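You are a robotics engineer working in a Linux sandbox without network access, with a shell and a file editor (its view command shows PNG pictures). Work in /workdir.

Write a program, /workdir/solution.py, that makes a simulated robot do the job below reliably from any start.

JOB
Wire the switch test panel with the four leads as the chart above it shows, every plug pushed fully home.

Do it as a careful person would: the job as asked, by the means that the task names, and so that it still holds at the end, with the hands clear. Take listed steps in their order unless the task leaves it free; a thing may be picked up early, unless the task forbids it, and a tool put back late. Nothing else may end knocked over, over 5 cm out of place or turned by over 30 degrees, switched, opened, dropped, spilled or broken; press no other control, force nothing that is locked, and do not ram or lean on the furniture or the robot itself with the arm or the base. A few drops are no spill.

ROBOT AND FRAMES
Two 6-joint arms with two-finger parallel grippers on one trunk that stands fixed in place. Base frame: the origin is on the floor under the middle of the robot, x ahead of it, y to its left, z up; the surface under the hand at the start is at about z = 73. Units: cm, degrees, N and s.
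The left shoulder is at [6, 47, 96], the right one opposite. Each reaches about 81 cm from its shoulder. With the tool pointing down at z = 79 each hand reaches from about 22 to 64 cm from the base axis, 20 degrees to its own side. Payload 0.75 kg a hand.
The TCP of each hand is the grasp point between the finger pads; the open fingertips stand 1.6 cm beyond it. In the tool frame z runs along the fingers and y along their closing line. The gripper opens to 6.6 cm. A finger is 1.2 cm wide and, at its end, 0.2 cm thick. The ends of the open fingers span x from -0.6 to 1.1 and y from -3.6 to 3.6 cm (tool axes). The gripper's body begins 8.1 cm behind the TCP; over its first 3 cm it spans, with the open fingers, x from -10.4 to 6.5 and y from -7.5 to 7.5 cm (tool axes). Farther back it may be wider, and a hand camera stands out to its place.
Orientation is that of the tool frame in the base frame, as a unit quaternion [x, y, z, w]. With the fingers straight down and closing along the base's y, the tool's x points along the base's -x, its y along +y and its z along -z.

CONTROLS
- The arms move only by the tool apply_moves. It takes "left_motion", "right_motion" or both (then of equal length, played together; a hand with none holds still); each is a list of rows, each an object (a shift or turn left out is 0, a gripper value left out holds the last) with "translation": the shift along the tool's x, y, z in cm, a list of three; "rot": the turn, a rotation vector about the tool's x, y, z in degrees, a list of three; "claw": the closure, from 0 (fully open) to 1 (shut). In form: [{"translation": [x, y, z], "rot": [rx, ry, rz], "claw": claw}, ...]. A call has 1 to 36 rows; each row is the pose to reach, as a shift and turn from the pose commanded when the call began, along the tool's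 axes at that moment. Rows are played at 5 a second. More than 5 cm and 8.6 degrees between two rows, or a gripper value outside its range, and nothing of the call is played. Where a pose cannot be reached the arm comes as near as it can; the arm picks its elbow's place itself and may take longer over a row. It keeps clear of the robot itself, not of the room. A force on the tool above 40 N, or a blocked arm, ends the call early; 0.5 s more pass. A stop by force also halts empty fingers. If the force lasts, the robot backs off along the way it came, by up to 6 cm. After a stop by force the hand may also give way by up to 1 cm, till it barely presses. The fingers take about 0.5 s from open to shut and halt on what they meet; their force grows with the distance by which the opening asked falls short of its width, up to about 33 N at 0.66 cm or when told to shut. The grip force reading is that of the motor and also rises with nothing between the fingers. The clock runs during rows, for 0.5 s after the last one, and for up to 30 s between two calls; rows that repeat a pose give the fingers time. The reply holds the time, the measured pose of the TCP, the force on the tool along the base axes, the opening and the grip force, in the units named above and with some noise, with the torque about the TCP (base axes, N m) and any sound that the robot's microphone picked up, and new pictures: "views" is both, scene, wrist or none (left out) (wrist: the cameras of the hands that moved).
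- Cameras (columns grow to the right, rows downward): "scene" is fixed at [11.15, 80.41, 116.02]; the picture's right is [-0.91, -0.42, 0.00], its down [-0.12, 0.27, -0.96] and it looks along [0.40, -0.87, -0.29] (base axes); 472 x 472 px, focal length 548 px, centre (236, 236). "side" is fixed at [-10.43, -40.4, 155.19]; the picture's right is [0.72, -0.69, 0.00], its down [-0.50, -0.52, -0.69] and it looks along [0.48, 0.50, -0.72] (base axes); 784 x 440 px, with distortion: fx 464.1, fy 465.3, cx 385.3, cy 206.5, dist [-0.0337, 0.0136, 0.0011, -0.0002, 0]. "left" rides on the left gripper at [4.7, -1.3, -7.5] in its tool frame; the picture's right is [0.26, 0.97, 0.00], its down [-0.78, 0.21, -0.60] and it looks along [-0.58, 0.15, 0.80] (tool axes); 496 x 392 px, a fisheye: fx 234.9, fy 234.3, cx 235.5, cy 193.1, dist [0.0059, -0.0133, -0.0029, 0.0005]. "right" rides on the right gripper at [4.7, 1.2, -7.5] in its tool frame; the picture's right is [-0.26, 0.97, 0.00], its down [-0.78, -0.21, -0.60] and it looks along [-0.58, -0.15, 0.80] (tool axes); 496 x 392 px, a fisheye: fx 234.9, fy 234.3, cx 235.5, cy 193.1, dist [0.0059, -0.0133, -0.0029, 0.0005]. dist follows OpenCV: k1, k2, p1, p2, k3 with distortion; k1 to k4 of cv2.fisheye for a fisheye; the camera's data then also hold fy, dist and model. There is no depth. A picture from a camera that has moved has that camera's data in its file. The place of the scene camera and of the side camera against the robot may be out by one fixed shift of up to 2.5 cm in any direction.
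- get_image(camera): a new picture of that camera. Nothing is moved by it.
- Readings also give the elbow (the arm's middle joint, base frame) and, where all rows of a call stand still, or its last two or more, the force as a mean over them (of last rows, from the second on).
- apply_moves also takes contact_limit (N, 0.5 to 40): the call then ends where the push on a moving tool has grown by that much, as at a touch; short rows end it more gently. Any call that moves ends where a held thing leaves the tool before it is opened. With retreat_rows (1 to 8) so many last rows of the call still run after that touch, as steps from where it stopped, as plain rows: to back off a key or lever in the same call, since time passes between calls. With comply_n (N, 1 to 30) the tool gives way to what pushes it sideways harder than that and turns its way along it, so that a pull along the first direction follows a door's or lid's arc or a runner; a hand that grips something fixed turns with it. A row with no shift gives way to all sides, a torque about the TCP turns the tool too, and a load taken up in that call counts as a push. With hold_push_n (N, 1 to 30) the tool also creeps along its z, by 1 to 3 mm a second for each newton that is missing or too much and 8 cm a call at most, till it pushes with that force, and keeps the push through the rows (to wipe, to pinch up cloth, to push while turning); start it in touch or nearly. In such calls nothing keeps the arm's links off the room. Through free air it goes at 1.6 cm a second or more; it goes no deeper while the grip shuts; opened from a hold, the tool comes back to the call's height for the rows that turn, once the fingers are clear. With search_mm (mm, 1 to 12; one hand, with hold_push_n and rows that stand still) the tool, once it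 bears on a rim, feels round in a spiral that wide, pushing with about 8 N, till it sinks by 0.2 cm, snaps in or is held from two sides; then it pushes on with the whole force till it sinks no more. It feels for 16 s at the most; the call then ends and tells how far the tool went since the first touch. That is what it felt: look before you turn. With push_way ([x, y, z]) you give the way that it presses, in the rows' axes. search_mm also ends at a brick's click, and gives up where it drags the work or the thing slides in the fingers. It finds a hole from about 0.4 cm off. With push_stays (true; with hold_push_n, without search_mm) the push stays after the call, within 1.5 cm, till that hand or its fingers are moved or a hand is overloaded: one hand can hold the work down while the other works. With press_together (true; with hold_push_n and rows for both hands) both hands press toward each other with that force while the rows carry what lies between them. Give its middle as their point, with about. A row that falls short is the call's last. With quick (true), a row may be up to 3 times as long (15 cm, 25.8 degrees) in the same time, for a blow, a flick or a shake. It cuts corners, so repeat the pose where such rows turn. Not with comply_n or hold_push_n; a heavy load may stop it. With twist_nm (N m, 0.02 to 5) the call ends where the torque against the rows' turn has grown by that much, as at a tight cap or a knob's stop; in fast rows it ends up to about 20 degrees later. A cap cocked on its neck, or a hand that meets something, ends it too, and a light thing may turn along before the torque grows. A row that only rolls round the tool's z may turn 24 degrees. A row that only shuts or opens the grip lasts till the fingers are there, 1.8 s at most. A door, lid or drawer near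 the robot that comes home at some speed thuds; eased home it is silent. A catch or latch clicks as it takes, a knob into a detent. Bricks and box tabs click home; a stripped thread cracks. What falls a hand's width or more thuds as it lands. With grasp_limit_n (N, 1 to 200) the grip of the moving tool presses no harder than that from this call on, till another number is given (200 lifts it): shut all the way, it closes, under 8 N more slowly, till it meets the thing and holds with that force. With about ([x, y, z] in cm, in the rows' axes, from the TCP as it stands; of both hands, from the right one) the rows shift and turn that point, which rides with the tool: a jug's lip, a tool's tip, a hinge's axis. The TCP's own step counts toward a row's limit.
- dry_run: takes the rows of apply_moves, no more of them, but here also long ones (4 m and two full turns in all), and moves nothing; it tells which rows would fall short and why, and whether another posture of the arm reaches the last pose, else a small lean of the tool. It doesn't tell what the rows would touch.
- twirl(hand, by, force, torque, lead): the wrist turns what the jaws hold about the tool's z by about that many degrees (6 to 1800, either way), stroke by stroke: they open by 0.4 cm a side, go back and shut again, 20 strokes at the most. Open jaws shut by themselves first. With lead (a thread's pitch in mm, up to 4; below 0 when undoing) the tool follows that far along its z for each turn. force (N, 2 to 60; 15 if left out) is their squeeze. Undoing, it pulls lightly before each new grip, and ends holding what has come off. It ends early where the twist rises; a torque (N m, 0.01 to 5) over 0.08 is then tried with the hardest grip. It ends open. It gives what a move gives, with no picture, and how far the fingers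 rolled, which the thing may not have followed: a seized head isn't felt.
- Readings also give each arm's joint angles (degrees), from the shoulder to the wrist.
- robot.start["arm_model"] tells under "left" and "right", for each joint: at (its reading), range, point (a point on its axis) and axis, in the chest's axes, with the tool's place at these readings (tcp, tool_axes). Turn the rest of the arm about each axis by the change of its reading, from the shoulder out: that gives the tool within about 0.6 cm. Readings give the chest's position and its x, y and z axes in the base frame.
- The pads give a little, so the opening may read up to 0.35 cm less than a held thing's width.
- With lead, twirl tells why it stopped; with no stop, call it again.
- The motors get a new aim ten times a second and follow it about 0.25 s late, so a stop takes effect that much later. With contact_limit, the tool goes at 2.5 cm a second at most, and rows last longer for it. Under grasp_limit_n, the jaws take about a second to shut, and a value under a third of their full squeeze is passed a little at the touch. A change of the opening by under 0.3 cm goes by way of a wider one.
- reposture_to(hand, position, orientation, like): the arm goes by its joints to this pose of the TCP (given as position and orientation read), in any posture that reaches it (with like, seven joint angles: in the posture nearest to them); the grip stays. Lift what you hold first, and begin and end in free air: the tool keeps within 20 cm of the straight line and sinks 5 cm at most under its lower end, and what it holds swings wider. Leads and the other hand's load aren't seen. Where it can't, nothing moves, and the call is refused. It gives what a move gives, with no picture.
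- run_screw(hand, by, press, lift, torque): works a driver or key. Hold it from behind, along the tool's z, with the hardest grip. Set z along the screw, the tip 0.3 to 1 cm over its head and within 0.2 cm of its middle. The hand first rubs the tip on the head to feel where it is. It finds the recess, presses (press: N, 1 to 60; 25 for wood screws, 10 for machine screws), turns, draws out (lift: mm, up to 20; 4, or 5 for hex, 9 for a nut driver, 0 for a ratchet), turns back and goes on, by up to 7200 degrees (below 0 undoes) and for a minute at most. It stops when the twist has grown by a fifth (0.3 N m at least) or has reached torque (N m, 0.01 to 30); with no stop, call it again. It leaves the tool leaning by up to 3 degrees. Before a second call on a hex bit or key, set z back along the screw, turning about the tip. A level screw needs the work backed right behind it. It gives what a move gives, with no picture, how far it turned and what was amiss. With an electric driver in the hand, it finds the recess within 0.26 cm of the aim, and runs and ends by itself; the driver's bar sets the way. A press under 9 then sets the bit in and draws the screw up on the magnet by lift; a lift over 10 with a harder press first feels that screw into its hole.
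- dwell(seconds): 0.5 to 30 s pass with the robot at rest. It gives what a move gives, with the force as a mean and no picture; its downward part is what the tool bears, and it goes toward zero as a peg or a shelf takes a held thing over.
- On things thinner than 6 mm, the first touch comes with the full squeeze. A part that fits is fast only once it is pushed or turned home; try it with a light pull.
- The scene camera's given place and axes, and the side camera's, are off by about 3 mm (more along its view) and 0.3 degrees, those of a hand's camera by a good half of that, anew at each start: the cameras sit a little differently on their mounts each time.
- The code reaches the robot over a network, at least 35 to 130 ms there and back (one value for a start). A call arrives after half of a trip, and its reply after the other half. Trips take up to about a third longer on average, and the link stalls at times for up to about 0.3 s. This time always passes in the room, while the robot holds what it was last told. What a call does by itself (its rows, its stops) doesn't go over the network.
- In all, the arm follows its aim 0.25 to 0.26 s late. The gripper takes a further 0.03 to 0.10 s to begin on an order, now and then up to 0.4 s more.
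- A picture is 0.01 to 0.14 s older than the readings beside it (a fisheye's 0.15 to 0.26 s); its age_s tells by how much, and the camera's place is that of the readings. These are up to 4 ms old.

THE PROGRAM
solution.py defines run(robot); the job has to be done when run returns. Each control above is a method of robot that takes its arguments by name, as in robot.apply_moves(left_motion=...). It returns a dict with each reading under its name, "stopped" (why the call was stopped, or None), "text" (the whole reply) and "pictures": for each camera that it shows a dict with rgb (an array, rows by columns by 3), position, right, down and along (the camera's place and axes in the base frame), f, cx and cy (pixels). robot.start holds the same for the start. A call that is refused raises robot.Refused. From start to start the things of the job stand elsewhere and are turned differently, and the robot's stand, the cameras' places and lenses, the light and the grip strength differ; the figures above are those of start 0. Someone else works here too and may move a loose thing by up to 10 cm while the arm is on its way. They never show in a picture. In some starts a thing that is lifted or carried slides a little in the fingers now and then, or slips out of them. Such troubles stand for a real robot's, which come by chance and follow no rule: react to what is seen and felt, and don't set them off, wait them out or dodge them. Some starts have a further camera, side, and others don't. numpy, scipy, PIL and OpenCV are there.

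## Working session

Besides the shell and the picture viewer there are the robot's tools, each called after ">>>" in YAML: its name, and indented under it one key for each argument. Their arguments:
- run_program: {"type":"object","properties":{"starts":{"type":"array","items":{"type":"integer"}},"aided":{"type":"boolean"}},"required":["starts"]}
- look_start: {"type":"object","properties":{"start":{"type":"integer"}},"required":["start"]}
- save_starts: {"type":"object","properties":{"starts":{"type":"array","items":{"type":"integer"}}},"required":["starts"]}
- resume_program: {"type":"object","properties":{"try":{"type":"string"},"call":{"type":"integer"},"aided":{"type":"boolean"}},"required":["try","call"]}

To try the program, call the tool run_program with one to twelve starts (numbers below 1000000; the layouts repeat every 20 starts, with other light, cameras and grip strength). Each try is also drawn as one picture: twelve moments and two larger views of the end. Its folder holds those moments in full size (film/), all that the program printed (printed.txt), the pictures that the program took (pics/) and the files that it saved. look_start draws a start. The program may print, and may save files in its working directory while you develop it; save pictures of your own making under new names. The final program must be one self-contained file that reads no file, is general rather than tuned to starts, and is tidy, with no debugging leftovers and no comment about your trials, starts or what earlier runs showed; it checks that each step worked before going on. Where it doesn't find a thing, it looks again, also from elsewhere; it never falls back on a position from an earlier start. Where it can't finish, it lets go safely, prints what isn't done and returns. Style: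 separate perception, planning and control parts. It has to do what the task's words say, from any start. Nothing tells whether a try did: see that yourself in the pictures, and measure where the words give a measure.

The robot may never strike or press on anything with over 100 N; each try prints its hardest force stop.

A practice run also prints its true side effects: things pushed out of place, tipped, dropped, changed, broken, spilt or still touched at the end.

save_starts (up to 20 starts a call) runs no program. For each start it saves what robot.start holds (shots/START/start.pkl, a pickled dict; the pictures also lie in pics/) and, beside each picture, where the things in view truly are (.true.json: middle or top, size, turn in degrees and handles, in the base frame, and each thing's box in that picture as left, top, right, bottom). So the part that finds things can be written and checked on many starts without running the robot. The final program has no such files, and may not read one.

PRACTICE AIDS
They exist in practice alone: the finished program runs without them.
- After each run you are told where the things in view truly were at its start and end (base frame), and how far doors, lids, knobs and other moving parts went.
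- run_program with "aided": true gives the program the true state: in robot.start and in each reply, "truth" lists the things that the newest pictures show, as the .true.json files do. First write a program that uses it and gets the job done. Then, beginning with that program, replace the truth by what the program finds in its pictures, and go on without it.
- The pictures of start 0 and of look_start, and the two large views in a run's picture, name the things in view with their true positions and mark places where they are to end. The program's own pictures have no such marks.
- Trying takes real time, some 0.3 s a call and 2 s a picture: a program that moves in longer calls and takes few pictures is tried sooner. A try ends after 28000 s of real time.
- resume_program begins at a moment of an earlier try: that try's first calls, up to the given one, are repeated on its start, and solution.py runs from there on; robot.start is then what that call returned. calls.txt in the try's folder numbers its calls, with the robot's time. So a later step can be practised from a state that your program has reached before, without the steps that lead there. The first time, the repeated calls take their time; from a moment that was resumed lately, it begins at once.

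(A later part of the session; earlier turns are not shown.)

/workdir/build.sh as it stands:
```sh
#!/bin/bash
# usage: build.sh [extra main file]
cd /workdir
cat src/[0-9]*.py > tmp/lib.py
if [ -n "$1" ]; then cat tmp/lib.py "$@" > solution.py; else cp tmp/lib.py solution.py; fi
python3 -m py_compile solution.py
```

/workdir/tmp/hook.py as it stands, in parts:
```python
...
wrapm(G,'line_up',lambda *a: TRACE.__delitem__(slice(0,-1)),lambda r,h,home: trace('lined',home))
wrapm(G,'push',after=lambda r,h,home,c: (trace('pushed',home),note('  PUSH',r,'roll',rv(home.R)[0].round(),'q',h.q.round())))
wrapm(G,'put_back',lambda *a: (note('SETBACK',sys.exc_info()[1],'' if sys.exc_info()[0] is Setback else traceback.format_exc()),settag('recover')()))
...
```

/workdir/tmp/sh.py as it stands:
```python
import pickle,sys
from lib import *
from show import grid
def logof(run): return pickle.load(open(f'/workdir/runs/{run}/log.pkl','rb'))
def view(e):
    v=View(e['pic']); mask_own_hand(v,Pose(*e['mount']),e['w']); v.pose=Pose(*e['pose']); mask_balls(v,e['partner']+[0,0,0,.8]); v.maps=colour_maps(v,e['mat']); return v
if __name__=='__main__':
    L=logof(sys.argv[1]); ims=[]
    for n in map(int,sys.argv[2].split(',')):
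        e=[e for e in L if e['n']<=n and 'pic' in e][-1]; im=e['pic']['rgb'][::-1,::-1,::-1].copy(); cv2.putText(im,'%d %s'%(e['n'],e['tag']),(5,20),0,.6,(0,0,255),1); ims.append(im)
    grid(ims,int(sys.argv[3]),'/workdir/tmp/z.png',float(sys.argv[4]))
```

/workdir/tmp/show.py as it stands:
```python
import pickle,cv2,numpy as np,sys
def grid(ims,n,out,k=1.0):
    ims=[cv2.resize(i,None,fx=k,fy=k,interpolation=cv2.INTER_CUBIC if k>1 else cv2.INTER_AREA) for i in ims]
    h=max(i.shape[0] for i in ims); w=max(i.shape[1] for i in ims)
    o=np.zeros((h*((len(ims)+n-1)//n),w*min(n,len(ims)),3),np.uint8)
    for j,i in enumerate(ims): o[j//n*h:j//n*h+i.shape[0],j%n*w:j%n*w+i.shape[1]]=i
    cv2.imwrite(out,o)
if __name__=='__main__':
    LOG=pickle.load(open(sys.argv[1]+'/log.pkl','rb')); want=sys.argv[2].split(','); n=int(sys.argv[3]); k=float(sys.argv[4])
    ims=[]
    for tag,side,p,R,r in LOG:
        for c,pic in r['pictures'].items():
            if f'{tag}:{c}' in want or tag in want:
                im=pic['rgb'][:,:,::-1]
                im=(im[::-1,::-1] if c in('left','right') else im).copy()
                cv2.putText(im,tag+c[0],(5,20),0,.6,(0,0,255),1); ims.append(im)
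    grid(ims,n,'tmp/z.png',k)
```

>>> run_program:
  starts: [109,111,113,115,102,107,106,110,112,117,135,129]
  aided: true

```text
start 109: the program ran to its end; ended at 412 s after 147 calls; force stops 0; side effects: yellow lead a is still touched; picture: runs/022_start109/film.png
truly, at the start (base frame, cm): red test lead middle [29.4, -6.2, 73.3]; red plug middle [37.0, 1.4, 73.6], turned -63.0 degrees; red plug middle [40.1, -4.7, 73.6], turned -63.0 degrees; yellow test lead middle [41.6, 18.5, 73.4]; yellow plug middle [50.5, 24.7, 73.6], turned -74.0 degrees; yellow plug middle [52.3, 18.2, 73.6], turned -73.0 degrees; blue test lead middle [40.7, -31.6, 73.2]; blue plug middle [47.4, -23.1, 73.6], turned -56.0 degrees; blue plug middle [51.2, -28.8, 73.6], turned -56.0 degrees; black test lead middle [34.2, 13.3, 73.3]; black plug middle [45.1, 12.9, 73.7], turned -111.0 degrees; black plug middle [42.5, 6.6, 73.6], turned -111.0 degrees
truly, at the end (base frame, cm): red test lead middle [29.4, -6.2, 73.3]; red plug middle [37.0, 1.4, 73.6], turned -63.0 degrees; red plug middle [40.1, -4.7, 73.6], turned -63.0 degrees; yellow test lead middle [39.0, 15.5, 74.7]; yellow plug middle [53.6, 12.0, 78.0], turned -90.0 degrees; yellow plug middle [30.2, 6.2, 73.6], turned -178.0 degrees; blue test lead middle [35.3, -16.2, 73.3]; blue plug middle [46.5, -8.2, 73.6], turned -64.0 degrees; blue plug middle [42.7, -26.1, 73.6], turned -117.0 degrees; black test lead middle [30.4, -0.5, 73.4]; black plug middle [40.1, 12.5, 73.6], turned -39.0 degrees; black plug middle [32.9, -15.9, 73.7], turned -155.0 degrees
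socket)
    ~~~~~~~^^^^^^^^^^^^^^^^^^^
  File "solution.py", line 2482, in g
    r=f(*a,**k)
  File "solution.py", line 2213, in plug_in
    if push(hand, home, line_up(hand, home), 6):
       ~~~~^^^^^^^^^^^^^^^^^^^^^^^^^^^^^^^^^^^^
  File "solution.py", line 2483, in g
    if after: after(r,*a,**k)
              ~~~~~^^^^^^^^^^
TypeError: <lambda>() takes 4 positional arguments but 5 were given

start 111: the program ran to its end; ended at 243 s after 90 calls; force stops 0; side effects: yellow lead a is still touched; picture: runs/022_start111/film.png
truly, at the start (base frame, cm): red test lead middle [38.7, -12.9, 73.3]; red plug middle [48.5, -8.4, 73.6], turned -84.0 degrees; red plug middle [49.2, -15.2, 73.6], turned -84.0 degrees; yellow test lead middle [37.0, 31.1, 73.3]; yellow plug middle [47.7, 32.2, 73.6], turned -103.0 degrees; yellow plug middle [46.2, 25.5, 73.6], turned -103.0 degrees; blue test lead middle [26.2, -16.9, 73.3]; blue plug middle [36.5, -13.6, 73.7], turned -91.0 degrees; blue plug middle [36.4, -20.4, 73.6], turned -91.0 degrees; black test lead middle [33.0, 16.2, 73.3]; black plug middle [43.7, 16.9, 73.6], turned -105.0 degrees; black plug middle [42.0, 10.3, 73.6], turned -104.0 degrees
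truly, at the end (base frame, cm): red test lead middle [38.7, -12.9, 73.3]; red plug middle [48.5, -8.4, 73.6], turned -84.0 degrees; red plug middle [49.2, -15.2, 73.6], turned -84.0 degrees; yellow test lead middle [40.1, 15.1, 74.7]; yellow plug middle [53.6, 12.0, 77.9], turned -90.0 degrees; yellow plug middle [36.1, 4.6, 73.7], turned -163.0 degrees; blue test lead middle [26.2, -16.9, 73.3]; blue plug middle [36.5, -13.6, 73.7], turned -91.0 degrees; blue plug middle [36.4, -20.4, 73.6], turned -91.0 degrees; black test lead middle [31.1, 7.3, 73.3]; black plug middle [43.1, 15.6, 73.6], turned -63.0 degrees; black plug middle [34.7, -6.0, 73.6], turned -143.0 degrees
socket)
    ~~~~~~~^^^^^^^^^^^^^^^^^^^
  File "solution.py", line 2482, in g
    r=f(*a,**k)
  File "solution.py", line 2213, in plug_in
    if push(hand, home, line_up(hand, home), 6):
       ~~~~^^^^^^^^^^^^^^^^^^^^^^^^^^^^^^^^^^^^
  File "solution.py", line 2483, in g
    if after: after(r,*a,**k)
              ~~~~~^^^^^^^^^^
TypeError: <lambda>() takes 4 positional arguments but 5 were given

start 113: the program ran to its end; ended at 296 s after 111 calls; force stops 0; side effects: yellow lead b is still touched; picture: runs/022_start113/film.png
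truly, at the start (base frame, cm): red test lead middle [29.5, -0.6, 73.3]; red plug middle [39.9, 2.1, 73.6], turned -93.0 degrees; red plug middle [39.6, -4.4, 73.6], turned -93.0 degrees; yellow test lead middle [35.4, 28.2, 73.3]; yellow plug middle [45.4, 24.3, 73.6], turned -130.0 degrees; yellow plug middle [41.0, 19.1, 73.6], turned -130.0 degrees; blue test lead middle [40.7, -9.5, 73.3]; blue plug middle [51.5, -9.2, 73.6], turned -107.0 degrees; blue plug middle [49.5, -15.7, 73.6], turned -107.0 degrees; black test lead middle [39.6, 10.1, 73.3]; black plug middle [48.0, 16.8, 73.6], turned -70.0 degrees; black plug middle [50.3, 10.5, 73.6], turned -70.0 degrees
truly, at the end (base frame, cm): red test lead middle [29.3, 3.4, 73.3]; red plug middle [38.3, 11.1, 73.6], turned -70.0 degrees; red plug middle [39.7, -3.5, 73.6], turned -111.0 degrees; yellow test lead middle [42.2, 4.8, 74.7]; yellow plug middle [44.8, 20.0, 73.7], turned -20.0 degrees; yellow plug middle [53.6, -2.5, 78.0], turned -89.0 degrees; blue test lead middle [40.7, -9.5, 73.3]; blue plug middle [51.5, -9.2, 73.6], turned -107.0 degrees; blue plug middle [49.5, -15.7, 73.6], turned -107.0 degrees; black test lead middle [24.2, -18.3, 73.3]; black plug middle [31.8, -11.6, 73.6], turned -71.0 degrees; black plug middle [35.9, -18.7, 73.6], turned -79.0 degrees
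socket)
    ~~~~~~~^^^^^^^^^^^^^^^^^^^
  File "solution.py", line 2482, in g
    r=f(*a,**k)
  File "solution.py", line 2213, in plug_in
    if push(hand, home, line_up(hand, home), 6):
       ~~~~^^^^^^^^^^^^^^^^^^^^^^^^^^^^^^^^^^^^
  File "solution.py", line 2483, in g
    if after: after(r,*a,**k)
              ~~~~~^^^^^^^^^^
TypeError: <lambda>() takes 4 positional arguments but 5 were given

start 115: the program ran to its end; ended at 253 s after 92 calls; force stops 0; side effects: black lead b is still touched; picture: runs/022_start115/film.png
truly, at the start (base frame, cm): red test lead middle [38.6, -7.8, 73.3]; red plug middle [47.1, -3.9, 73.6], turned -66.0 degrees; red plug middle [49.8, -10.2, 73.7], turned -67.0 degrees; yellow test lead middle [29.6, 29.8, 73.3]; yellow plug middle [40.0, 27.1, 73.6], turned -123.0 degrees; yellow plug middle [36.3, 21.4, 73.6], turned -123.0 degrees; blue test lead middle [24.8, -11.5, 73.3]; blue plug middle [35.0, -8.1, 73.7], turned -90.0 degrees; blue plug middle [35.0, -14.9, 73.6], turned -90.0 degrees; black test lead middle [30.8, 8.7, 73.3]; black plug middle [41.3, 10.7, 73.6], turned -98.0 degrees; black plug middle [40.4, 3.9, 73.6], turned -98.0 degrees
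truly, at the end (base frame, cm): red test lead middle [25.7, 19.2, 74.6]; red plug middle [30.1, 25.7, 74.0], turned 83.0 degrees; red plug middle [33.8, 28.0, 74.0], turned 107.0 degrees; yellow test lead middle [29.6, 29.8, 73.3]; yellow plug middle [40.0, 27.1, 73.6], turned -123.0 degrees; yellow plug middle [36.4, 21.4, 73.6], turned -123.0 degrees; blue test lead middle [23.4, -7.2, 73.3]; blue plug middle [31.9, 0.4, 73.6], turned -76.0 degrees; blue plug middle [34.5, -14.2, 73.6], turned -111.0 degrees; black test lead middle [40.9, -16.2, 75.0]; black plug middle [40.2, -0.6, 73.6], turned -6.0 degrees; black plug middle [53.6, -23.0, 78.0], turned -90.0 degrees; thumb nut middle [53.0, 60.0, 73.6], turned -90.0 degrees
socket)
    ~~~~~~~^^^^^^^^^^^^^^^^^^^
  File "solution.py", line 2482, in g
    r=f(*a,**k)
  File "solution.py", line 2213, in plug_in
    if push(hand, home, line_up(hand, home), 6):
       ~~~~^^^^^^^^^^^^^^^^^^^^^^^^^^^^^^^^^^^^
  File "solution.py", line 2483, in g
    if after: after(r,*a,**k)
              ~~~~~^^^^^^^^^^
TypeError: <lambda>() takes 4 positional arguments but 5 were given

start 102: the program ran to its end; ended at 360 s after 124 calls; force stops 0; side effects: red lead a is still touched; picture: runs/022_start102/film.png
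truly, at the start (base frame, cm): red test lead middle [36.4, -10.6, 73.3]; red plug middle [45.6, -4.9, 73.6], turned -77.0 degrees; red plug middle [47.2, -11.6, 73.6], turned -77.0 degrees; yellow test lead middle [27.1, 26.8, 73.3]; yellow plug middle [37.8, 26.2, 73.6], turned -111.0 degrees; yellow plug middle [35.3, 19.9, 73.6], turned -111.0 degrees; blue test lead middle [30.6, -15.4, 73.4]; blue plug middle [40.8, -18.8, 73.7], turned -124.0 degrees; blue plug middle [37.0, -24.0, 73.6], turned -126.0 degrees; black test lead middle [34.6, 0.5, 73.3]; black plug middle [42.7, 7.5, 73.6], turned -67.0 degrees; black plug middle [45.3, 1.2, 73.6], turned -67.0 degrees
truly, at the end (base frame, cm): red test lead middle [34.6, 23.6, 75.4]; red plug middle [48.6, 27.0, 78.0], turned -90.0 degrees; red plug middle [34.3, 10.0, 74.1], turned -153.0 degrees; yellow test lead middle [23.8, 10.4, 73.3]; yellow plug middle [29.8, 18.2, 73.6], turned -59.0 degrees; yellow plug middle [35.3, 13.1, 73.6], turned -71.0 degrees; blue test lead middle [24.0, -24.7, 73.3]; blue plug middle [31.2, -17.7, 73.6], turned -70.0 degrees; blue plug middle [35.8, -24.3, 73.6], turned -76.0 degrees; black test lead middle [32.5, 7.1, 73.3]; black plug middle [42.2, 9.5, 73.6], turned -95.0 degrees; black plug middle [42.6, 7.7, 73.6], turned -70.0 degrees; thumb nut middle [48.0, 60.0, 73.6], turned -90.0 degrees; thumb nut middle [54.5, 60.0, 73.6], turned -90.0 degrees; contact bridge middle [52.5, 66.4, 73.5], turned -104.0 degrees; contact bridge middle [58.0, 66.4, 73.5], turned -76.0 degrees
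socket)
    ~~~~~~~^^^^^^^^^^^^^^^^^^^
  File "solution.py", line 2482, in g
    r=f(*a,**k)
  File "solution.py", line 2213, in plug_in
    if push(hand, home, line_up(hand, home), 6):
       ~~~~^^^^^^^^^^^^^^^^^^^^^^^^^^^^^^^^^^^^
  File "solution.py", line 2483, in g
    if after: after(r,*a,**k)
              ~~~~~^^^^^^^^^^
TypeError: <lambda>() takes 4 positional arguments but 5 were given

start 107: the program ran to its end; ended at 187 s after 75 calls; force stops 0; side effects: blue lead b is still touched; picture: runs/022_start107/film.png
truly, at the start (base frame, cm): red test lead middle [31.3, -5.8, 73.3]; red plug middle [42.0, -4.3, 73.6], turned -100.0 degrees; red plug middle [40.8, -11.0, 73.6], turned -100.0 degrees; yellow test lead middle [27.7, 17.2, 73.3]; yellow plug middle [35.5, 24.5, 73.6], turned -66.0 degrees; yellow plug middle [38.4, 18.3, 73.6], turned -65.0 degrees; blue test lead middle [35.8, -24.1, 73.3]; blue plug middle [45.1, -18.6, 73.6], turned -78.0 degrees; blue plug middle [46.5, -25.3, 73.6], turned -78.0 degrees; black test lead middle [42.4, 15.2, 73.3]; black plug middle [48.4, 24.2, 73.6], turned -52.0 degrees; black plug middle [52.6, 18.8, 73.6], turned -52.0 degrees
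truly, at the end (base frame, cm): red test lead middle [28.3, -4.0, 73.3]; red plug middle [34.8, 6.1, 73.6], turned -59.0 degrees; red plug middle [40.2, -10.4, 73.6], turned -107.0 degrees; yellow test lead middle [27.7, 17.2, 73.3]; yellow plug middle [35.5, 24.5, 73.6], turned -66.0 degrees; yellow plug middle [38.4, 18.3, 73.6], turned -65.0 degrees; blue test lead middle [40.7, -8.6, 75.2]; blue plug middle [43.1, 1.7, 73.7], turned -44.0 degrees; blue plug middle [53.6, -8.0, 78.0], turned -90.0 degrees; black test lead middle [42.4, 15.2, 73.3]; black plug middle [48.4, 24.2, 73.6], turned -52.0 degrees; black plug middle [52.6, 18.8, 73.6], turned -52.0 degrees; thumb nut middle [53.0, 60.0, 73.6], turned -90.0 degrees
socket)
    ~~~~~~~^^^^^^^^^^^^^^^^^^^
  File "solution.py", line 2482, in g
    r=f(*a,**k)
  File "solution.py", line 2213, in plug_in
    if push(hand, home, line_up(hand, home), 6):
       ~~~~^^^^^^^^^^^^^^^^^^^^^^^^^^^^^^^^^^^^
  File "solution.py", line 2483, in g
    if after: after(r,*a,**k)
              ~~~~~^^^^^^^^^^
TypeError: <lambda>() takes 4 positional arguments but 5 were given

start 106: the program ran to its end; ended at 176 s after 70 calls; force stops 0; side effects: red lead b is still touched; picture: runs/022_start106/film.png
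truly, at the start (base frame, cm): red test lead middle [33.4, -6.4, 73.3]; red plug middle [44.1, -6.2, 73.6], turned -107.0 degrees; red plug middle [42.1, -12.7, 73.6], turned -107.0 degrees; yellow test lead middle [25.7, 32.6, 73.3]; yellow plug middle [36.2, 30.3, 73.6], turned -121.0 degrees; yellow plug middle [32.7, 24.5, 73.6], turned -121.0 degrees; blue test lead middle [27.0, -28.3, 73.3]; blue plug middle [35.5, -21.7, 73.6], turned -71.0 degrees; blue plug middle [37.8, -28.1, 73.6], turned -71.0 degrees; black test lead middle [25.6, 3.4, 73.3]; black plug middle [34.1, 10.1, 73.6], turned -70.0 degrees; black plug middle [36.4, 3.7, 73.6], turned -70.0 degrees
truly, at the end (base frame, cm): red test lead middle [35.1, 14.2, 75.3]; red plug middle [30.2, 24.8, 73.7], turned -9.0 degrees; red plug middle [48.6, 17.5, 78.0], turned -89.0 degrees; yellow test lead middle [24.7, 23.1, 73.3]; yellow plug middle [36.0, 29.0, 73.6], turned -76.0 degrees; yellow plug middle [33.1, 15.6, 73.6], turned -107.0 degrees; blue test lead middle [27.0, -28.3, 73.3]; blue plug middle [35.5, -21.7, 73.6], turned -71.0 degrees; blue plug middle [37.8, -28.1, 73.6], turned -71.0 degrees; black test lead middle [25.6, 3.4, 73.3]; black plug middle [34.1, 10.1, 73.6], turned -70.0 degrees; black plug middle [36.4, 3.7, 73.6], turned -70.0 degrees; thumb nut middle [48.0, 60.0, 73.6], turned -90.0 degrees; thumb nut middle [54.5, 60.0, 73.6], turned -90.0 degrees
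socket)
    ~~~~~~~^^^^^^^^^^^^^^^^^^^
  File "solution.py", line 2482, in g
    r=f(*a,**k)
  File "solution.py", line 2213, in plug_in
    if push(hand, home, line_up(hand, home), 6):
       ~~~~^^^^^^^^^^^^^^^^^^^^^^^^^^^^^^^^^^^^
  File "solution.py", line 2483, in g
    if after: after(r,*a,**k)
              ~~~~~^^^^^^^^^^
TypeError: <lambda>() takes 4 positional arguments but 5 were given

start 110: the program ran to its end; ended at 218 s after 79 calls; force stops 0; side effects: red lead b is still touched; picture: runs/022_start110/film.png
truly, at the start (base frame, cm): red test lead middle [25.0, 9.1, 73.4]; red plug middle [35.3, 12.2, 73.7], turned -91.0 degrees; red plug middle [35.2, 5.3, 73.6], turned -91.0 degrees; yellow test lead middle [30.4, 41.0, 73.3]; yellow plug middle [41.2, 40.9, 73.6], turned -109.0 degrees; yellow plug middle [39.0, 34.5, 73.6], turned -109.0 degrees; blue test lead middle [31.1, -6.2, 73.3]; blue plug middle [41.8, -4.9, 73.6], turned -101.0 degrees; blue plug middle [40.5, -11.6, 73.6], turned -101.0 degrees; black test lead middle [32.8, 11.3, 73.3]; black plug middle [39.3, 19.9, 73.6], turned -55.0 degrees; black plug middle [43.1, 14.2, 73.6], turned -55.0 degrees
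truly, at the end (base frame, cm): red test lead middle [35.5, 23.7, 74.9]; red plug middle [31.2, 33.7, 73.8], turned -16.0 degrees; red plug middle [48.6, 27.5, 78.0], turned -90.0 degrees; yellow test lead middle [28.9, 35.0, 73.3]; yellow plug middle [41.1, 40.3, 73.6], turned -78.0 degrees; yellow plug middle [34.4, 23.9, 73.6], turned -133.0 degrees; blue test lead middle [31.1, -6.2, 73.3]; blue plug middle [41.8, -4.9, 73.6], turned -101.0 degrees; blue plug middle [40.5, -11.6, 73.6], turned -101.0 degrees; black test lead middle [32.7, 11.4, 73.3]; black plug middle [39.3, 19.9, 73.6], turned -56.0 degrees; black plug middle [43.1, 14.3, 73.6], turned -56.0 degrees; rubber stamp middle [30.0, -74.8, 93.9], turned 180.0 degrees; ink pad middle [17.0, -77.8, 90.8], turned 180.0 degrees; thumb nut middle [48.0, 70.0, 73.6], turned -90.0 degrees; thumb nut middle [54.5, 70.0, 73.6], turned -90.0 degrees
socket)
    ~~~~~~~^^^^^^^^^^^^^^^^^^^
  File "solution.py", line 2482, in g
    r=f(*a,**k)
  File "solution.py", line 2213, in plug_in
    if push(hand, home, line_up(hand, home), 6):
       ~~~~^^^^^^^^^^^^^^^^^^^^^^^^^^^^^^^^^^^^
  File "solution.py", line 2483, in g
    if after: after(r,*a,**k)
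              ~~~~~^^^^^^^^^^
TypeError: <lambda>() takes 4 positional arguments but 5 were given

start 112: the program ran to its end; ended at 238 s after 90 calls; force stops 0; side effects: black lead a is still touched; picture: runs/022_start112/film.png
truly, at the start (base frame, cm): red test lead middle [32.0, -13.9, 73.3]; red plug middle [40.5, -7.5, 73.6], turned -70.0 degrees; red plug middle [42.7, -13.7, 73.6], turned -70.0 degrees; yellow test lead middle [34.2, 29.5, 73.3]; yellow plug middle [45.0, 29.3, 73.6], turned -110.0 degrees; yellow plug middle [42.7, 22.9, 73.6], turned -110.0 degrees; blue test lead middle [30.6, -20.7, 73.4]; blue plug middle [41.3, -22.3, 73.7], turned -116.0 degrees; blue plug middle [38.3, -28.1, 73.6], turned -116.0 degrees; black test lead middle [29.1, 7.3, 73.3]; black plug middle [38.0, 13.3, 73.6], turned -74.0 degrees; black plug middle [39.9, 6.8, 73.6], turned -74.0 degrees
truly, at the end (base frame, cm): red test lead middle [28.8, -8.3, 73.8]; red plug middle [39.5, -5.5, 73.6], turned 114.0 degrees; red plug middle [30.2, -16.5, 73.8], turned 2.0 degrees; yellow test lead middle [34.2, 29.5, 73.3]; yellow plug middle [45.0, 29.3, 73.6], turned -110.0 degrees; yellow plug middle [42.7, 22.9, 73.6], turned -110.0 degrees; blue test lead middle [24.8, -18.1, 73.3]; blue plug middle [31.7, -7.8, 73.6], turned -62.0 degrees; blue plug middle [36.2, -25.9, 73.6], turned -115.0 degrees; black test lead middle [36.8, -13.5, 74.9]; black plug middle [48.6, -13.5, 78.0], turned -91.0 degrees; black plug middle [43.8, -20.1, 73.7], turned -106.0 degrees; thumb nut middle [48.0, 60.0, 73.6], turned -90.0 degrees
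socket)
    ~~~~~~~^^^^^^^^^^^^^^^^^^^
  File "solution.py", line 2482, in g
    r=f(*a,**k)
  File "solution.py", line 2213, in plug_in
    if push(hand, home, line_up(hand, home), 6):
       ~~~~^^^^^^^^^^^^^^^^^^^^^^^^^^^^^^^^^^^^
  File "solution.py", line 2483, in g
    if after: after(r,*a,**k)
              ~~~~~^^^^^^^^^^
TypeError: <lambda>() takes 4 positional arguments but 5 were given

start 117: the program ran to its end; ended at 229 s after 92 calls; force stops 0; side effects: blue lead b is still touched; picture: runs/022_start117/film.png
truly, at the start (base frame, cm): red test lead middle [35.4, -9.9, 73.3]; red plug middle [43.6, -2.9, 73.6], turned -68.0 degrees; red plug middle [46.2, -9.2, 73.6], turned -68.0 degrees; yellow test lead middle [27.6, 21.5, 73.3]; yellow plug middle [38.4, 22.0, 73.6], turned -106.0 degrees; yellow plug middle [36.5, 15.4, 73.6], turned -106.0 degrees; blue test lead middle [36.5, -23.2, 73.3]; blue plug middle [47.3, -22.3, 73.6], turned -104.0 degrees; blue plug middle [45.7, -29.0, 73.6], turned -104.0 degrees; black test lead middle [35.5, 7.1, 73.3]; black plug middle [44.2, 13.5, 73.6], turned -72.0 degrees; black plug middle [46.2, 7.0, 73.6], turned -72.0 degrees
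truly, at the end (base frame, cm): red test lead middle [22.3, -8.4, 73.3]; red plug middle [31.4, -2.9, 73.6], turned -87.0 degrees; red plug middle [33.2, -14.5, 73.6], turned -105.0 degrees; yellow test lead middle [27.6, 21.5, 73.3]; yellow plug middle [38.4, 22.0, 73.6], turned -106.0 degrees; yellow plug middle [36.5, 15.4, 73.6], turned -106.0 degrees; blue test lead middle [35.7, -13.5, 75.2]; blue plug middle [38.9, -3.9, 73.7], turned -51.0 degrees; blue plug middle [48.6, -13.0, 78.0], turned -90.0 degrees; black test lead middle [35.5, 7.1, 73.3]; black plug middle [44.2, 13.5, 73.6], turned -72.0 degrees; black plug middle [46.2, 7.0, 73.6], turned -72.0 degrees; thumb nut middle [48.0, 55.0, 73.6], turned -90.0 degrees; thumb nut middle [54.5, 55.0, 73.6], turned -90.0 degrees; contact bridge middle [52.5, 61.4, 73.5], turned -104.0 degrees
socket)
    ~~~~~~~^^^^^^^^^^^^^^^^^^^
  File "solution.py", line 2482, in g
    r=f(*a,**k)
  File "solution.py", line 2213, in plug_in
    if push(hand, home, line_up(hand, home), 6):
       ~~~~^^^^^^^^^^^^^^^^^^^^^^^^^^^^^^^^^^^^
  File "solution.py", line 2483, in g
    if after: after(r,*a,**k)
              ~~~~~^^^^^^^^^^
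TypeError: <lambda>() takes 4 positional arguments but 5 were given

start 135: the program ran to its end; ended at 238 s after 91 calls; force stops 0; side effects: black lead b is still touched; picture: runs/022_start135/film.png
truly, at the start (base frame, cm): red test lead middle [38.6, -7.8, 73.3]; red plug middle [47.1, -3.9, 73.6], turned -66.0 degrees; red plug middle [49.8, -10.2, 73.7], turned -67.0 degrees; yellow test lead middle [29.6, 29.8, 73.3]; yellow plug middle [40.0, 27.1, 73.6], turned -123.0 degrees; yellow plug middle [36.3, 21.4, 73.6], turned -123.0 degrees; blue test lead middle [24.8, -11.5, 73.3]; blue plug middle [35.0, -8.1, 73.7], turned -90.0 degrees; blue plug middle [35.0, -14.9, 73.6], turned -90.0 degrees; black test lead middle [30.8, 8.7, 73.3]; black plug middle [41.3, 10.7, 73.6], turned -98.0 degrees; black plug middle [40.4, 3.9, 73.6], turned -98.0 degrees
truly, at the end (base frame, cm): red test lead middle [36.3, -5.6, 73.3]; red plug middle [46.2, -3.9, 73.6], turned -80.0 degrees; red plug middle [45.4, -9.9, 73.6], turned -67.0 degrees; yellow test lead middle [29.6, 29.8, 73.3]; yellow plug middle [40.0, 27.1, 73.6], turned -123.0 degrees; yellow plug middle [36.3, 21.4, 73.6], turned -123.0 degrees; blue test lead middle [23.5, -7.2, 73.3]; blue plug middle [31.9, 0.1, 73.6], turned -78.0 degrees; blue plug middle [34.5, -14.2, 73.6], turned -111.0 degrees; black test lead middle [40.8, -15.6, 74.9]; black plug middle [39.6, 0.3, 73.7], turned -5.0 degrees; black plug middle [53.6, -23.0, 77.9], turned -91.0 degrees; thumb nut middle [53.0, 60.0, 73.6], turned -90.0 degrees
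socket)
    ~~~~~~~^^^^^^^^^^^^^^^^^^^
  File "solution.py", line 2482, in g
    r=f(*a,**k)
  File "solution.py", line 2213, in plug_in
    if push(hand, home, line_up(hand, home), 6):
       ~~~~^^^^^^^^^^^^^^^^^^^^^^^^^^^^^^^^^^^^
  File "solution.py", line 2483, in g
    if after: after(r,*a,**k)
              ~~~~~^^^^^^^^^^
TypeError: <lambda>() takes 4 positional arguments but 5 were given

start 129: the program ran to its end; ended at 470 s after 160 calls; force stops 0; side effects: yellow lead b is still touched; picture: runs/022_start129/film.png
truly, at the start (base frame, cm): red test lead middle [29.4, -6.2, 73.3]; red plug middle [37.0, 1.4, 73.6], turned -63.0 degrees; red plug middle [40.1, -4.7, 73.6], turned -63.0 degrees; yellow test lead middle [41.6, 18.5, 73.4]; yellow plug middle [50.5, 24.7, 73.6], turned -74.0 degrees; yellow plug middle [52.3, 18.2, 73.6], turned -73.0 degrees; blue test lead middle [40.7, -31.6, 73.2]; blue plug middle [47.4, -23.1, 73.6], turned -56.0 degrees; blue plug middle [51.2, -28.8, 73.6], turned -56.0 degrees; black test lead middle [34.2, 13.3, 73.3]; black plug middle [45.1, 12.9, 73.7], turned -111.0 degrees; black plug middle [42.5, 6.6, 73.6], turned -111.0 degrees
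truly, at the end (base frame, cm): red test lead middle [29.4, -6.2, 73.3]; red plug middle [37.0, 1.4, 73.6], turned -63.0 degrees; red plug middle [40.1, -4.7, 73.6], turned -63.0 degrees; yellow test lead middle [41.5, 13.0, 75.7]; yellow plug middle [45.1, 3.2, 73.7], turned 29.0 degrees; yellow plug middle [53.5, 12.0, 77.9], turned 90.0 degrees; blue test lead middle [34.4, -15.3, 73.3]; blue plug middle [46.2, -8.3, 73.6], turned -70.0 degrees; blue plug middle [40.9, -25.8, 73.6], turned -121.0 degrees; black test lead middle [34.2, 1.7, 73.5]; black plug middle [42.4, 15.6, 73.6], turned -33.0 degrees; black plug middle [37.8, -13.7, 73.7], turned -153.0 degrees
socket)
    ~~~~~~~^^^^^^^^^^^^^^^^^^^
  File "solution.py", line 2482, in g
    r=f(*a,**k)
  File "solution.py", line 2213, in plug_in
    if push(hand, home, line_up(hand, home), 6):
       ~~~~^^^^^^^^^^^^^^^^^^^^^^^^^^^^^^^^^^^^
  File "solution.py", line 2483, in g
    if after: after(r,*a,**k)
              ~~~~~^^^^^^^^^^
TypeError: <lambda>() takes 4 positional arguments but 5 were given
```

```bash
cd /workdir/tmp && sed -i "s/after=lambda r,h,home,c: (trace('pushed'/after=lambda r,h,home,c,p: (trace('pushed'/" hook.py && cd .. && ./build.sh tmp/hook.py && for s in 109 129 115 135 102 112; do echo == $s; grep "MOVE\|CROSS\|SETBACK" runs/022_start$s/notes.txt | cut -c1-170; done; cd tmp; python3 firsts2.py 022_start109:0:999,022_start129:0:999 4 1.17
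```

```text
== 109
[10]    CROSS ylo/bak(-18,14)(-18,14)(-18,14) bak/ylo(-15,12)(-15,12)(-14,13)
[10] MOVE t=115 blue [ -7.79 -25.28] 35 right tilt 40  open 3.2    cost 3.2 -> (array([ -8.5, -10. ]), 20)
[28]    CROSS ylo/bak(-18,14)(-18,14) bak/ylo(-14,13)(-15,13)
[28] MOVE t=229 blue [ -3.83 -29.2 ] -27 right tilt 40  open 3.2    cost 2.2 -> (array([-13., -28.]), -20)
[46]    CROSS ylo/bak(-18,14)(-19,14) bak/ylo(-15,12)(-14,13)
[46] MOVE t=336 black [-10.05  10.98] -21 left tilt 40  open 3.2   UNCOVER cost 11.5 -> (array([-11.5,  18. ]), 20)
[63]    CROSS ylo/bak(-21,16)(-21,16)
[63] MOVE t=442 yellow [-4.66 15.8 ] 11 left tilt 40  open 3.2   UNCOVER cost 5.5 -> (array([-26.5,  20. ]), -120)
[82] MOVE t=547 black [-12.62   4.74] -25 left tilt 40  open 3.2    cost 8.3 -> (array([-22., -18.]), -60)
[99]    CROSS bak/rd(-25,-12)(-29,-6) bak/bu(-24,-15)(-24,-15)
[99] MOVE t=641 yellow [-26.49  20.25] -118 left tilt -20 rev open 3.2    cost 6.1 -> (array([-25.,   4.]), -80)
[116]    CROSS bak/rd(-25,-12)(-29,-6) bak/bu(-24,-15)(-24,-15)
[116] MOVE t=731 yellow [-6.64 22.78] 9 left tilt 40  open 3.2    cost 3.3 -> 2
== 129
[10]    CROSS ylo/bak(-18,14)(-18,14)(-18,14) bak/ylo(-15,13)(-15,12)(-14,13)
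[10] MOVE t=113 blue [ -7.79 -25.28] 35 right tilt 40  open 3.2    cost 3.2 -> (array([ -8.5, -10. ]), 20)
[28]    CROSS ylo/bak(-18,13)(-19,14) bak/ylo(-15,12)(-13,13)(-14,13)
[28] MOVE t=225 blue [ -3.76 -29.14] -28 right tilt 40  open 3.2    cost 2.3 -> (array([-14.5, -28. ]), -20)
[45]    CROSS ylo/bak(-18,14)(-18,14) bak/ylo(-15,13)(-14,13)
[45] MOVE t=330 black [-10.04  10.99] -21 left tilt 40  open 3.2   UNCOVER cost 11.7 -> (array([-11.5,  18. ]), 20)
[62]    CROSS ylo/bak(-20,16)(-21,16)
[62] MOVE t=441 yellow [-4.6  15.88] 11 left tilt 40  open 3.2   UNCOVER cost 5.5 -> (array([-26.5,  20. ]), -120)
[80] MOVE t=551 black [-12.61   4.76] -24 left tilt 40  open 3.2    cost 8.3 -> (array([-17.5, -16. ]), -60)
[97]    CROSS bak/rd(-25,-4)(-21,-10) bak/bu(-19,-13)
[97] MOVE t=644 yellow [-5.59 23.92] -36 left tilt 40  open 3.2    cost 4.5 -> (array([-13.,   6.]), 0)
[116]    CROSS ylo/bak(-17,8)(-17,8) bak/rd(-24,-3)(-20,-10) bak/bu(-19,-13)
[116] MOVE t=753 yellow [-27.49  18.45] 142 left tilt 0 rev open 3.2    cost 3.9 -> (array([-20.5,  12. ]), 20)
[133]    CROSS bak/rd(-24,-4)(-20,-10) ylo/bak(-20,5)(-19,6) bak/bu(-19,-13)
[133] MOVE t=828 yellow [-20.51  12.27] 22 left tilt 40  open 3.2    cost 3.4 -> 2
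== 115
[10]    CROSS bu/rd(-21,-11)
[10] MOVE t=116 blue [-20.11 -10.11] -1 right tilt 40  open 3.2   UNCOVER cost 3.7 -> (array([-23.5,  -2. ]), 0)
[28]    CROSS rd/bu(-27,-2)
[28] MOVE t=247 black [-14.74   1.95] -8 left tilt 40  open 3.2    cost 7.0 -> (array([-17.5, -10. ]), -20)
[46]    CROSS rd/bak(-23,-4)
[46] MOVE t=374 red [-12.86  -4.54] 0 left tilt 40  open 3.2   UNCOVER cost 7.7 -> (array([-25.,  24.]), 60)
[64]    CROSS rd/ylo(-26,24)(-25,23)(-24,23) bak/bu(-30,-3)
[64] MOVE t=490 black [-17.48 -10.12] -27 right tilt 40  open 3.2    cost 6.0 -> 7
== 135
[10]    CROSS bu/rd(-21,-11)
[10] MOVE t=109 blue [-20.15 -10.07] 0 right tilt 33  open 3.2   UNCOVER cost 4.0 -> (array([-23.5,  -2. ]), 0)
[27] MOVE t=215 red [ -5.48 -12.2 ] 18 right tilt 40  open 3.2    cost 8.1 -> (array([-10., -12.]), 0)
[44] MOVE t=311 black [-14.74   1.96] -8 left tilt 40  open 3.2    cost 7.6 -> (array([-19.,  -8.]), -20)
[62]    CROSS bak/bu(-29,-3)
[62] MOVE t=412 black [-19.07  -8.08] -23 right tilt 40  open 3.2    cost 6.4 -> 7
== 102
[10]    CROSS bu/rd(-20,-13)(-16,-16)(-15,-16)(-16,-16)
[10] MOVE t=85 yellow [-14.84  18.01] -21 left tilt 40  open 3.2    cost 3.1 -> (array([-14.5,  10. ]), 0)
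[27]    CROSS bu/rd(-20,-13)(-16,-16)(-15,-16)(-16,-16)
[27] MOVE t=197 yellow [-12.24  23.45] 22 left tilt 40  open 3.2    cost 1.7 -> (array([-20.5,  16. ]), 40)
[44]    CROSS bu/rd(-20,-13)(-16,-16)(-15,-16)(-16,-16)
[44] MOVE t=305 blue [ -9.34 -20.73] -33 right tilt 40  open 3.2   UNCOVER cost 3.5 -> (array([-19., -20.]), 20)
[61] MOVE t=414 red [-4.62 -7.02] 14 right tilt 40  open 3.2    cost 9.6 -> (array([-22.,   8.]), 80)
[78]    CROSS rd/ylo(-22,6)(-23,4)(-22,6)
[78] MOVE t=525 red [-22.01   7.81] 84 left tilt 18  open 2.5    cost 9.4 -> (array([-20.5,  40. ]), 60)
[96]    CROSS rd/ylo(-16,11)(-17,10) rd/bak(-17,9)(-17,9)
[96] MOVE t=633 red [-20.13  39.51] 72 left tilt 40  open 3.2    cost 3.8 -> 0
== 112
[10]    CROSS bu/rd(-24,-19)(-19,-19)(-24,-19)(-19,-19)
[10] MOVE t=112 blue [ -8.95 -24.24] -27 right tilt 40  open 3.2    cost 3.1 -> (array([-19., -10.]), 20)
[27] MOVE t=220 red [ -7.46 -15.8 ] 20 right tilt 40  open 3.2    cost 4.9 -> (array([-20.5, -18. ]), -60)
[45]    CROSS rd/bu(-24,-13)(-20,-11)
[45] MOVE t=335 black [-10.24   4.73] 16 left tilt 40  open 3.2    cost 6.4 -> (array([-13., -16.]), -60)
[62]    CROSS rd/bu(-24,-13) bak/rd(-17,-10)(-17,-10)
[62] MOVE t=439 black [-11.66  10.81] 48 right tilt 40  open 3.2    cost 4.8 -> 6
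```

View /workdir/tmp/z.png

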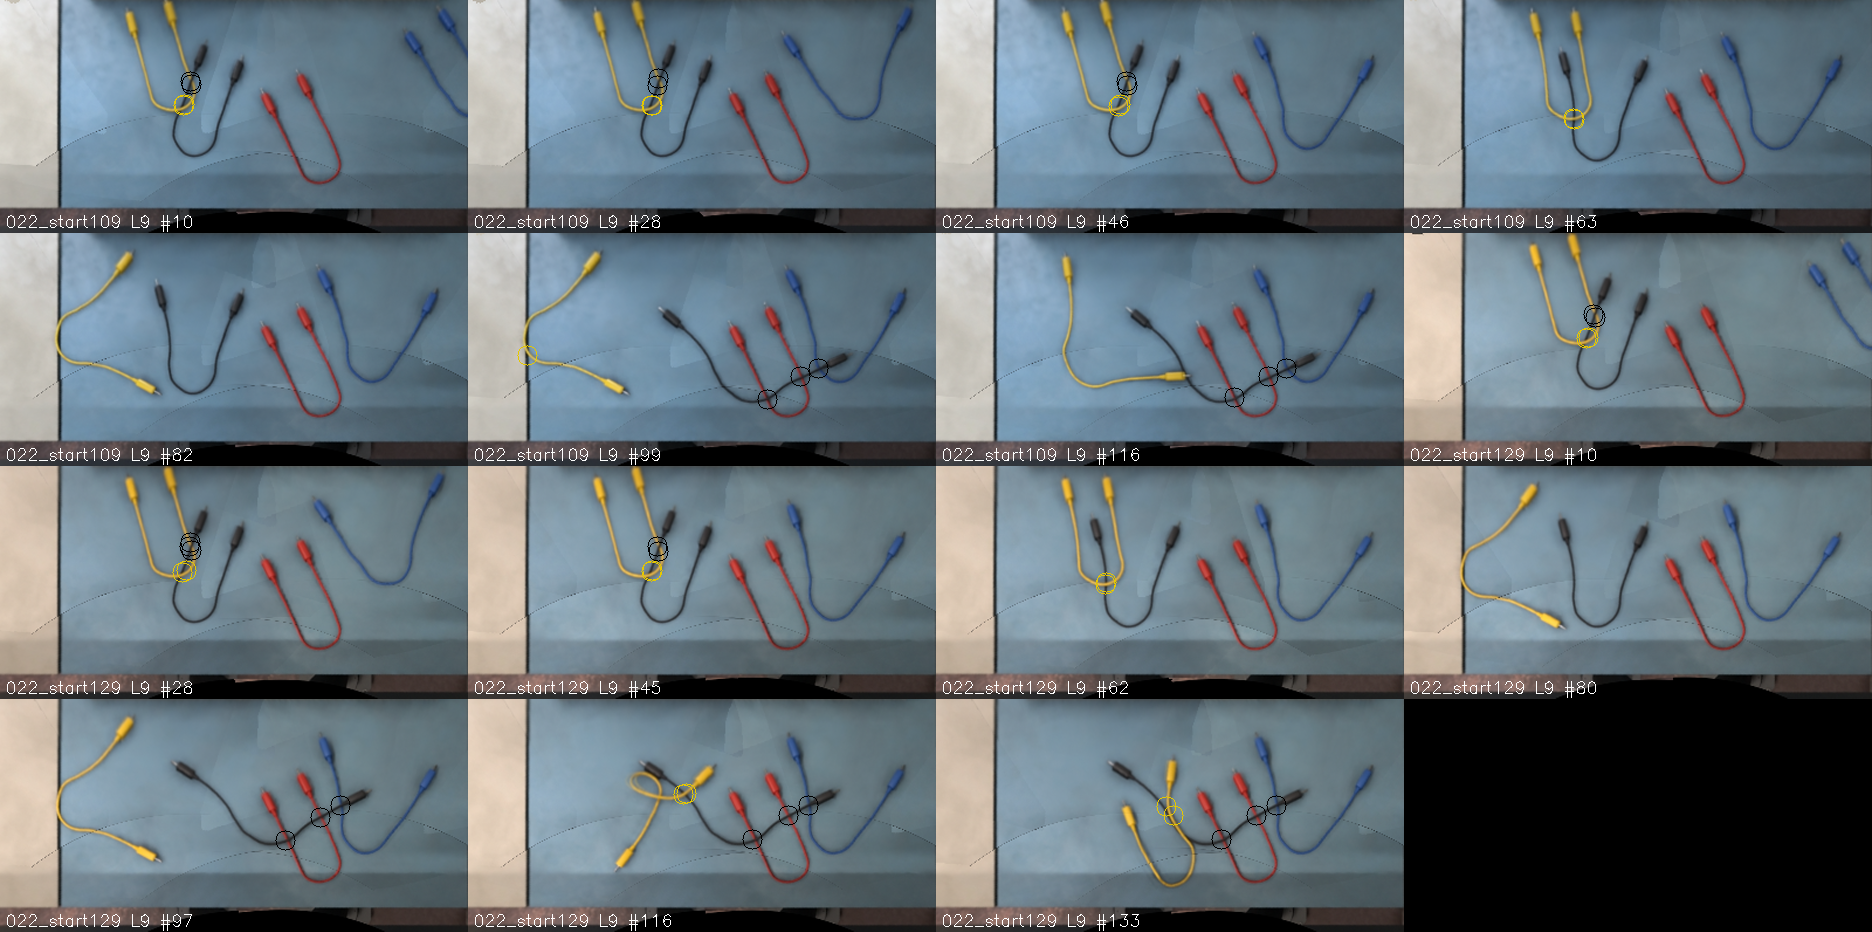

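```bash
cd /workdir/tmp; python3 firsts2.py 022_start115:0:999,022_start135:0:999,022_start102:40:999,022_start112:0:999 4 1.17
```

```text
(no output)
```

View /workdir/tmp/z.png

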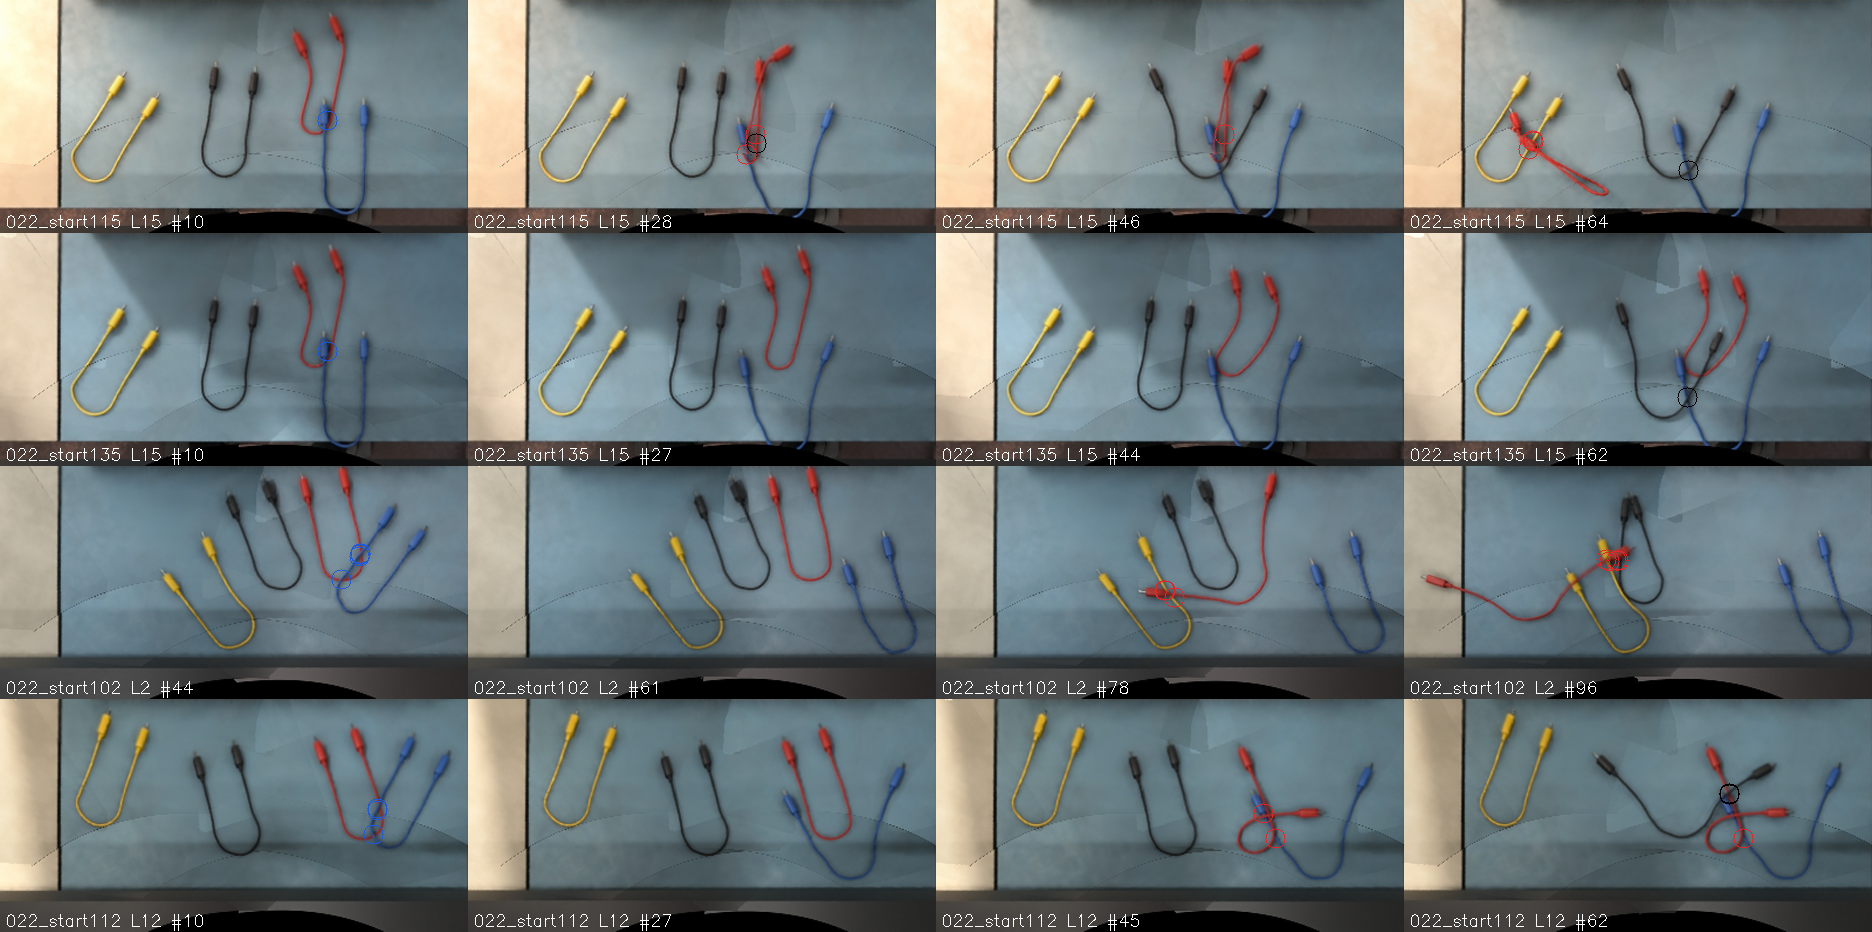

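```bash
cd /workdir/tmp; sed -n 1,22p ../runs/022_start115/notes.txt | cut -c1-200; python3 - <<'EOF'
from sh import *
ims=[]
for run in ('022_start115','022_start135'):
    L=logof(run)
    for e in [e for e in L if 10<e['n']<24 and 'pic' in e and e['tag'] in('take','lay')][:5]:
        im=e['pic']['rgb'][::-1,::-1,::-1][130:392,100:400].copy(); cv2.putText(im,'%d %s w%.2f'%(e['n'],e['tag'],e['w']),(5,20),0,.5,(0,0,255),1); ims.append(im)
grid(ims,5,'z.png',1.25)
EOF
```

```text
[10] SCENE t=98 sim=29 8 views []  red:(-5.3,-12.2,0.6,22|0.89) (-8.1,-6.0,0.7,23|0.87) yellow:(-18.8,19.6,0.6,-33|0.85) (-15.1,25.3,0.4,-35|0.82) blue:(-20.3,-16.9,0.9,0|0.94) (-20.1,-10.1,0.7,-1|0.9
[10]    CROSS bu/rd(-21,-11)
[10] MOVE t=116 blue [-20.11 -10.11] -1 right tilt 40  open 3.2   UNCOVER cost 3.7 -> (array([-23.5,  -2. ]), 0)
[11]    plug [-20.09 -10.1    0.81] -0.1 0.84 0.92
[12]    plug [-20.06 -10.1    0.81] -0.2 0.83 0.9
[13]    plug [-19.98 -10.12   0.74] -0.3 0.77 0.83
[16]    inhand [-0.06  0.37 -2.43] tip [-19.16 -10.27   6.63] true-mid [-0.25 -0.02 -0.02] (-1, 94)
[16]   took 1.17 [-0.04  0.05 -0.07]
[17]    inhand [-0.02  0.36 -2.38] tip [-20.63  -2.02   6.04] true-mid [-0.27  0.04 -0.03] (0, 95)
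[28] SCENE t=233 sim=88 6 views []  red:(-9.8,-8.4,0.8,-54|0.87) (-12.9,-4.6,0.8,0|0.82) yellow:(-18.9,19.6,0.6,-33|0.84) (-15.1,25.3,0.5,-33|0.81) blue:(-20.8,-16.1,0.9,-21|0.92) (-23.4,-1.6,0.7,15|0
[28]    CROSS rd/bu(-27,-2)
[28] MOVE t=247 black [-14.74   1.95] -8 left tilt 40  open 3.2    cost 7.0 -> (array([-17.5, -10. ]), -20)
[29]    plug [-14.78   1.99   0.71] -7.7 0.77 0.84
[30]    plug [-14.73   1.99   0.66] -7.5 0.49 0.83
[31]    plug [-14.7    2.01   0.69] -7.2 0.58 0.84
[34]    inhand [0.1  0.01 1.05] tip [-13.69   1.79   6.11] true-mid [-0.14 -0.07 -0.05] (-8, 90)
[34]   took 1.19 [-0.04  0.11  0.15]
[35]    inhand [0.   0.04 1.15] tip [-14.74 -11.16   5.77] true-mid [-0.05 -0.03 -0.13] (-20, 90)
[46] SCENE t=353 sim=144 6 views []  red:(-9.8,-8.4,0.8,-54|0.87) (-12.9,-4.5,0.8,0|0.82) yellow:(-18.9,19.6,0.6,-33|0.83) (-15.1,25.3,0.5,-33|0.81) blue:(-20.8,-16.1,0.8,-21|0.93) (-23.4,-1.6,0.7,14|
[46]    CROSS rd/bak(-23,-4)
[46] MOVE t=374 red [-12.86  -4.54] 0 left tilt 40  open 3.2   UNCOVER cost 7.7 -> (array([-25.,  24.]), 60)
[47]    plug [-12.82  -4.45   0.82] 1.0 0.73 0.84
```

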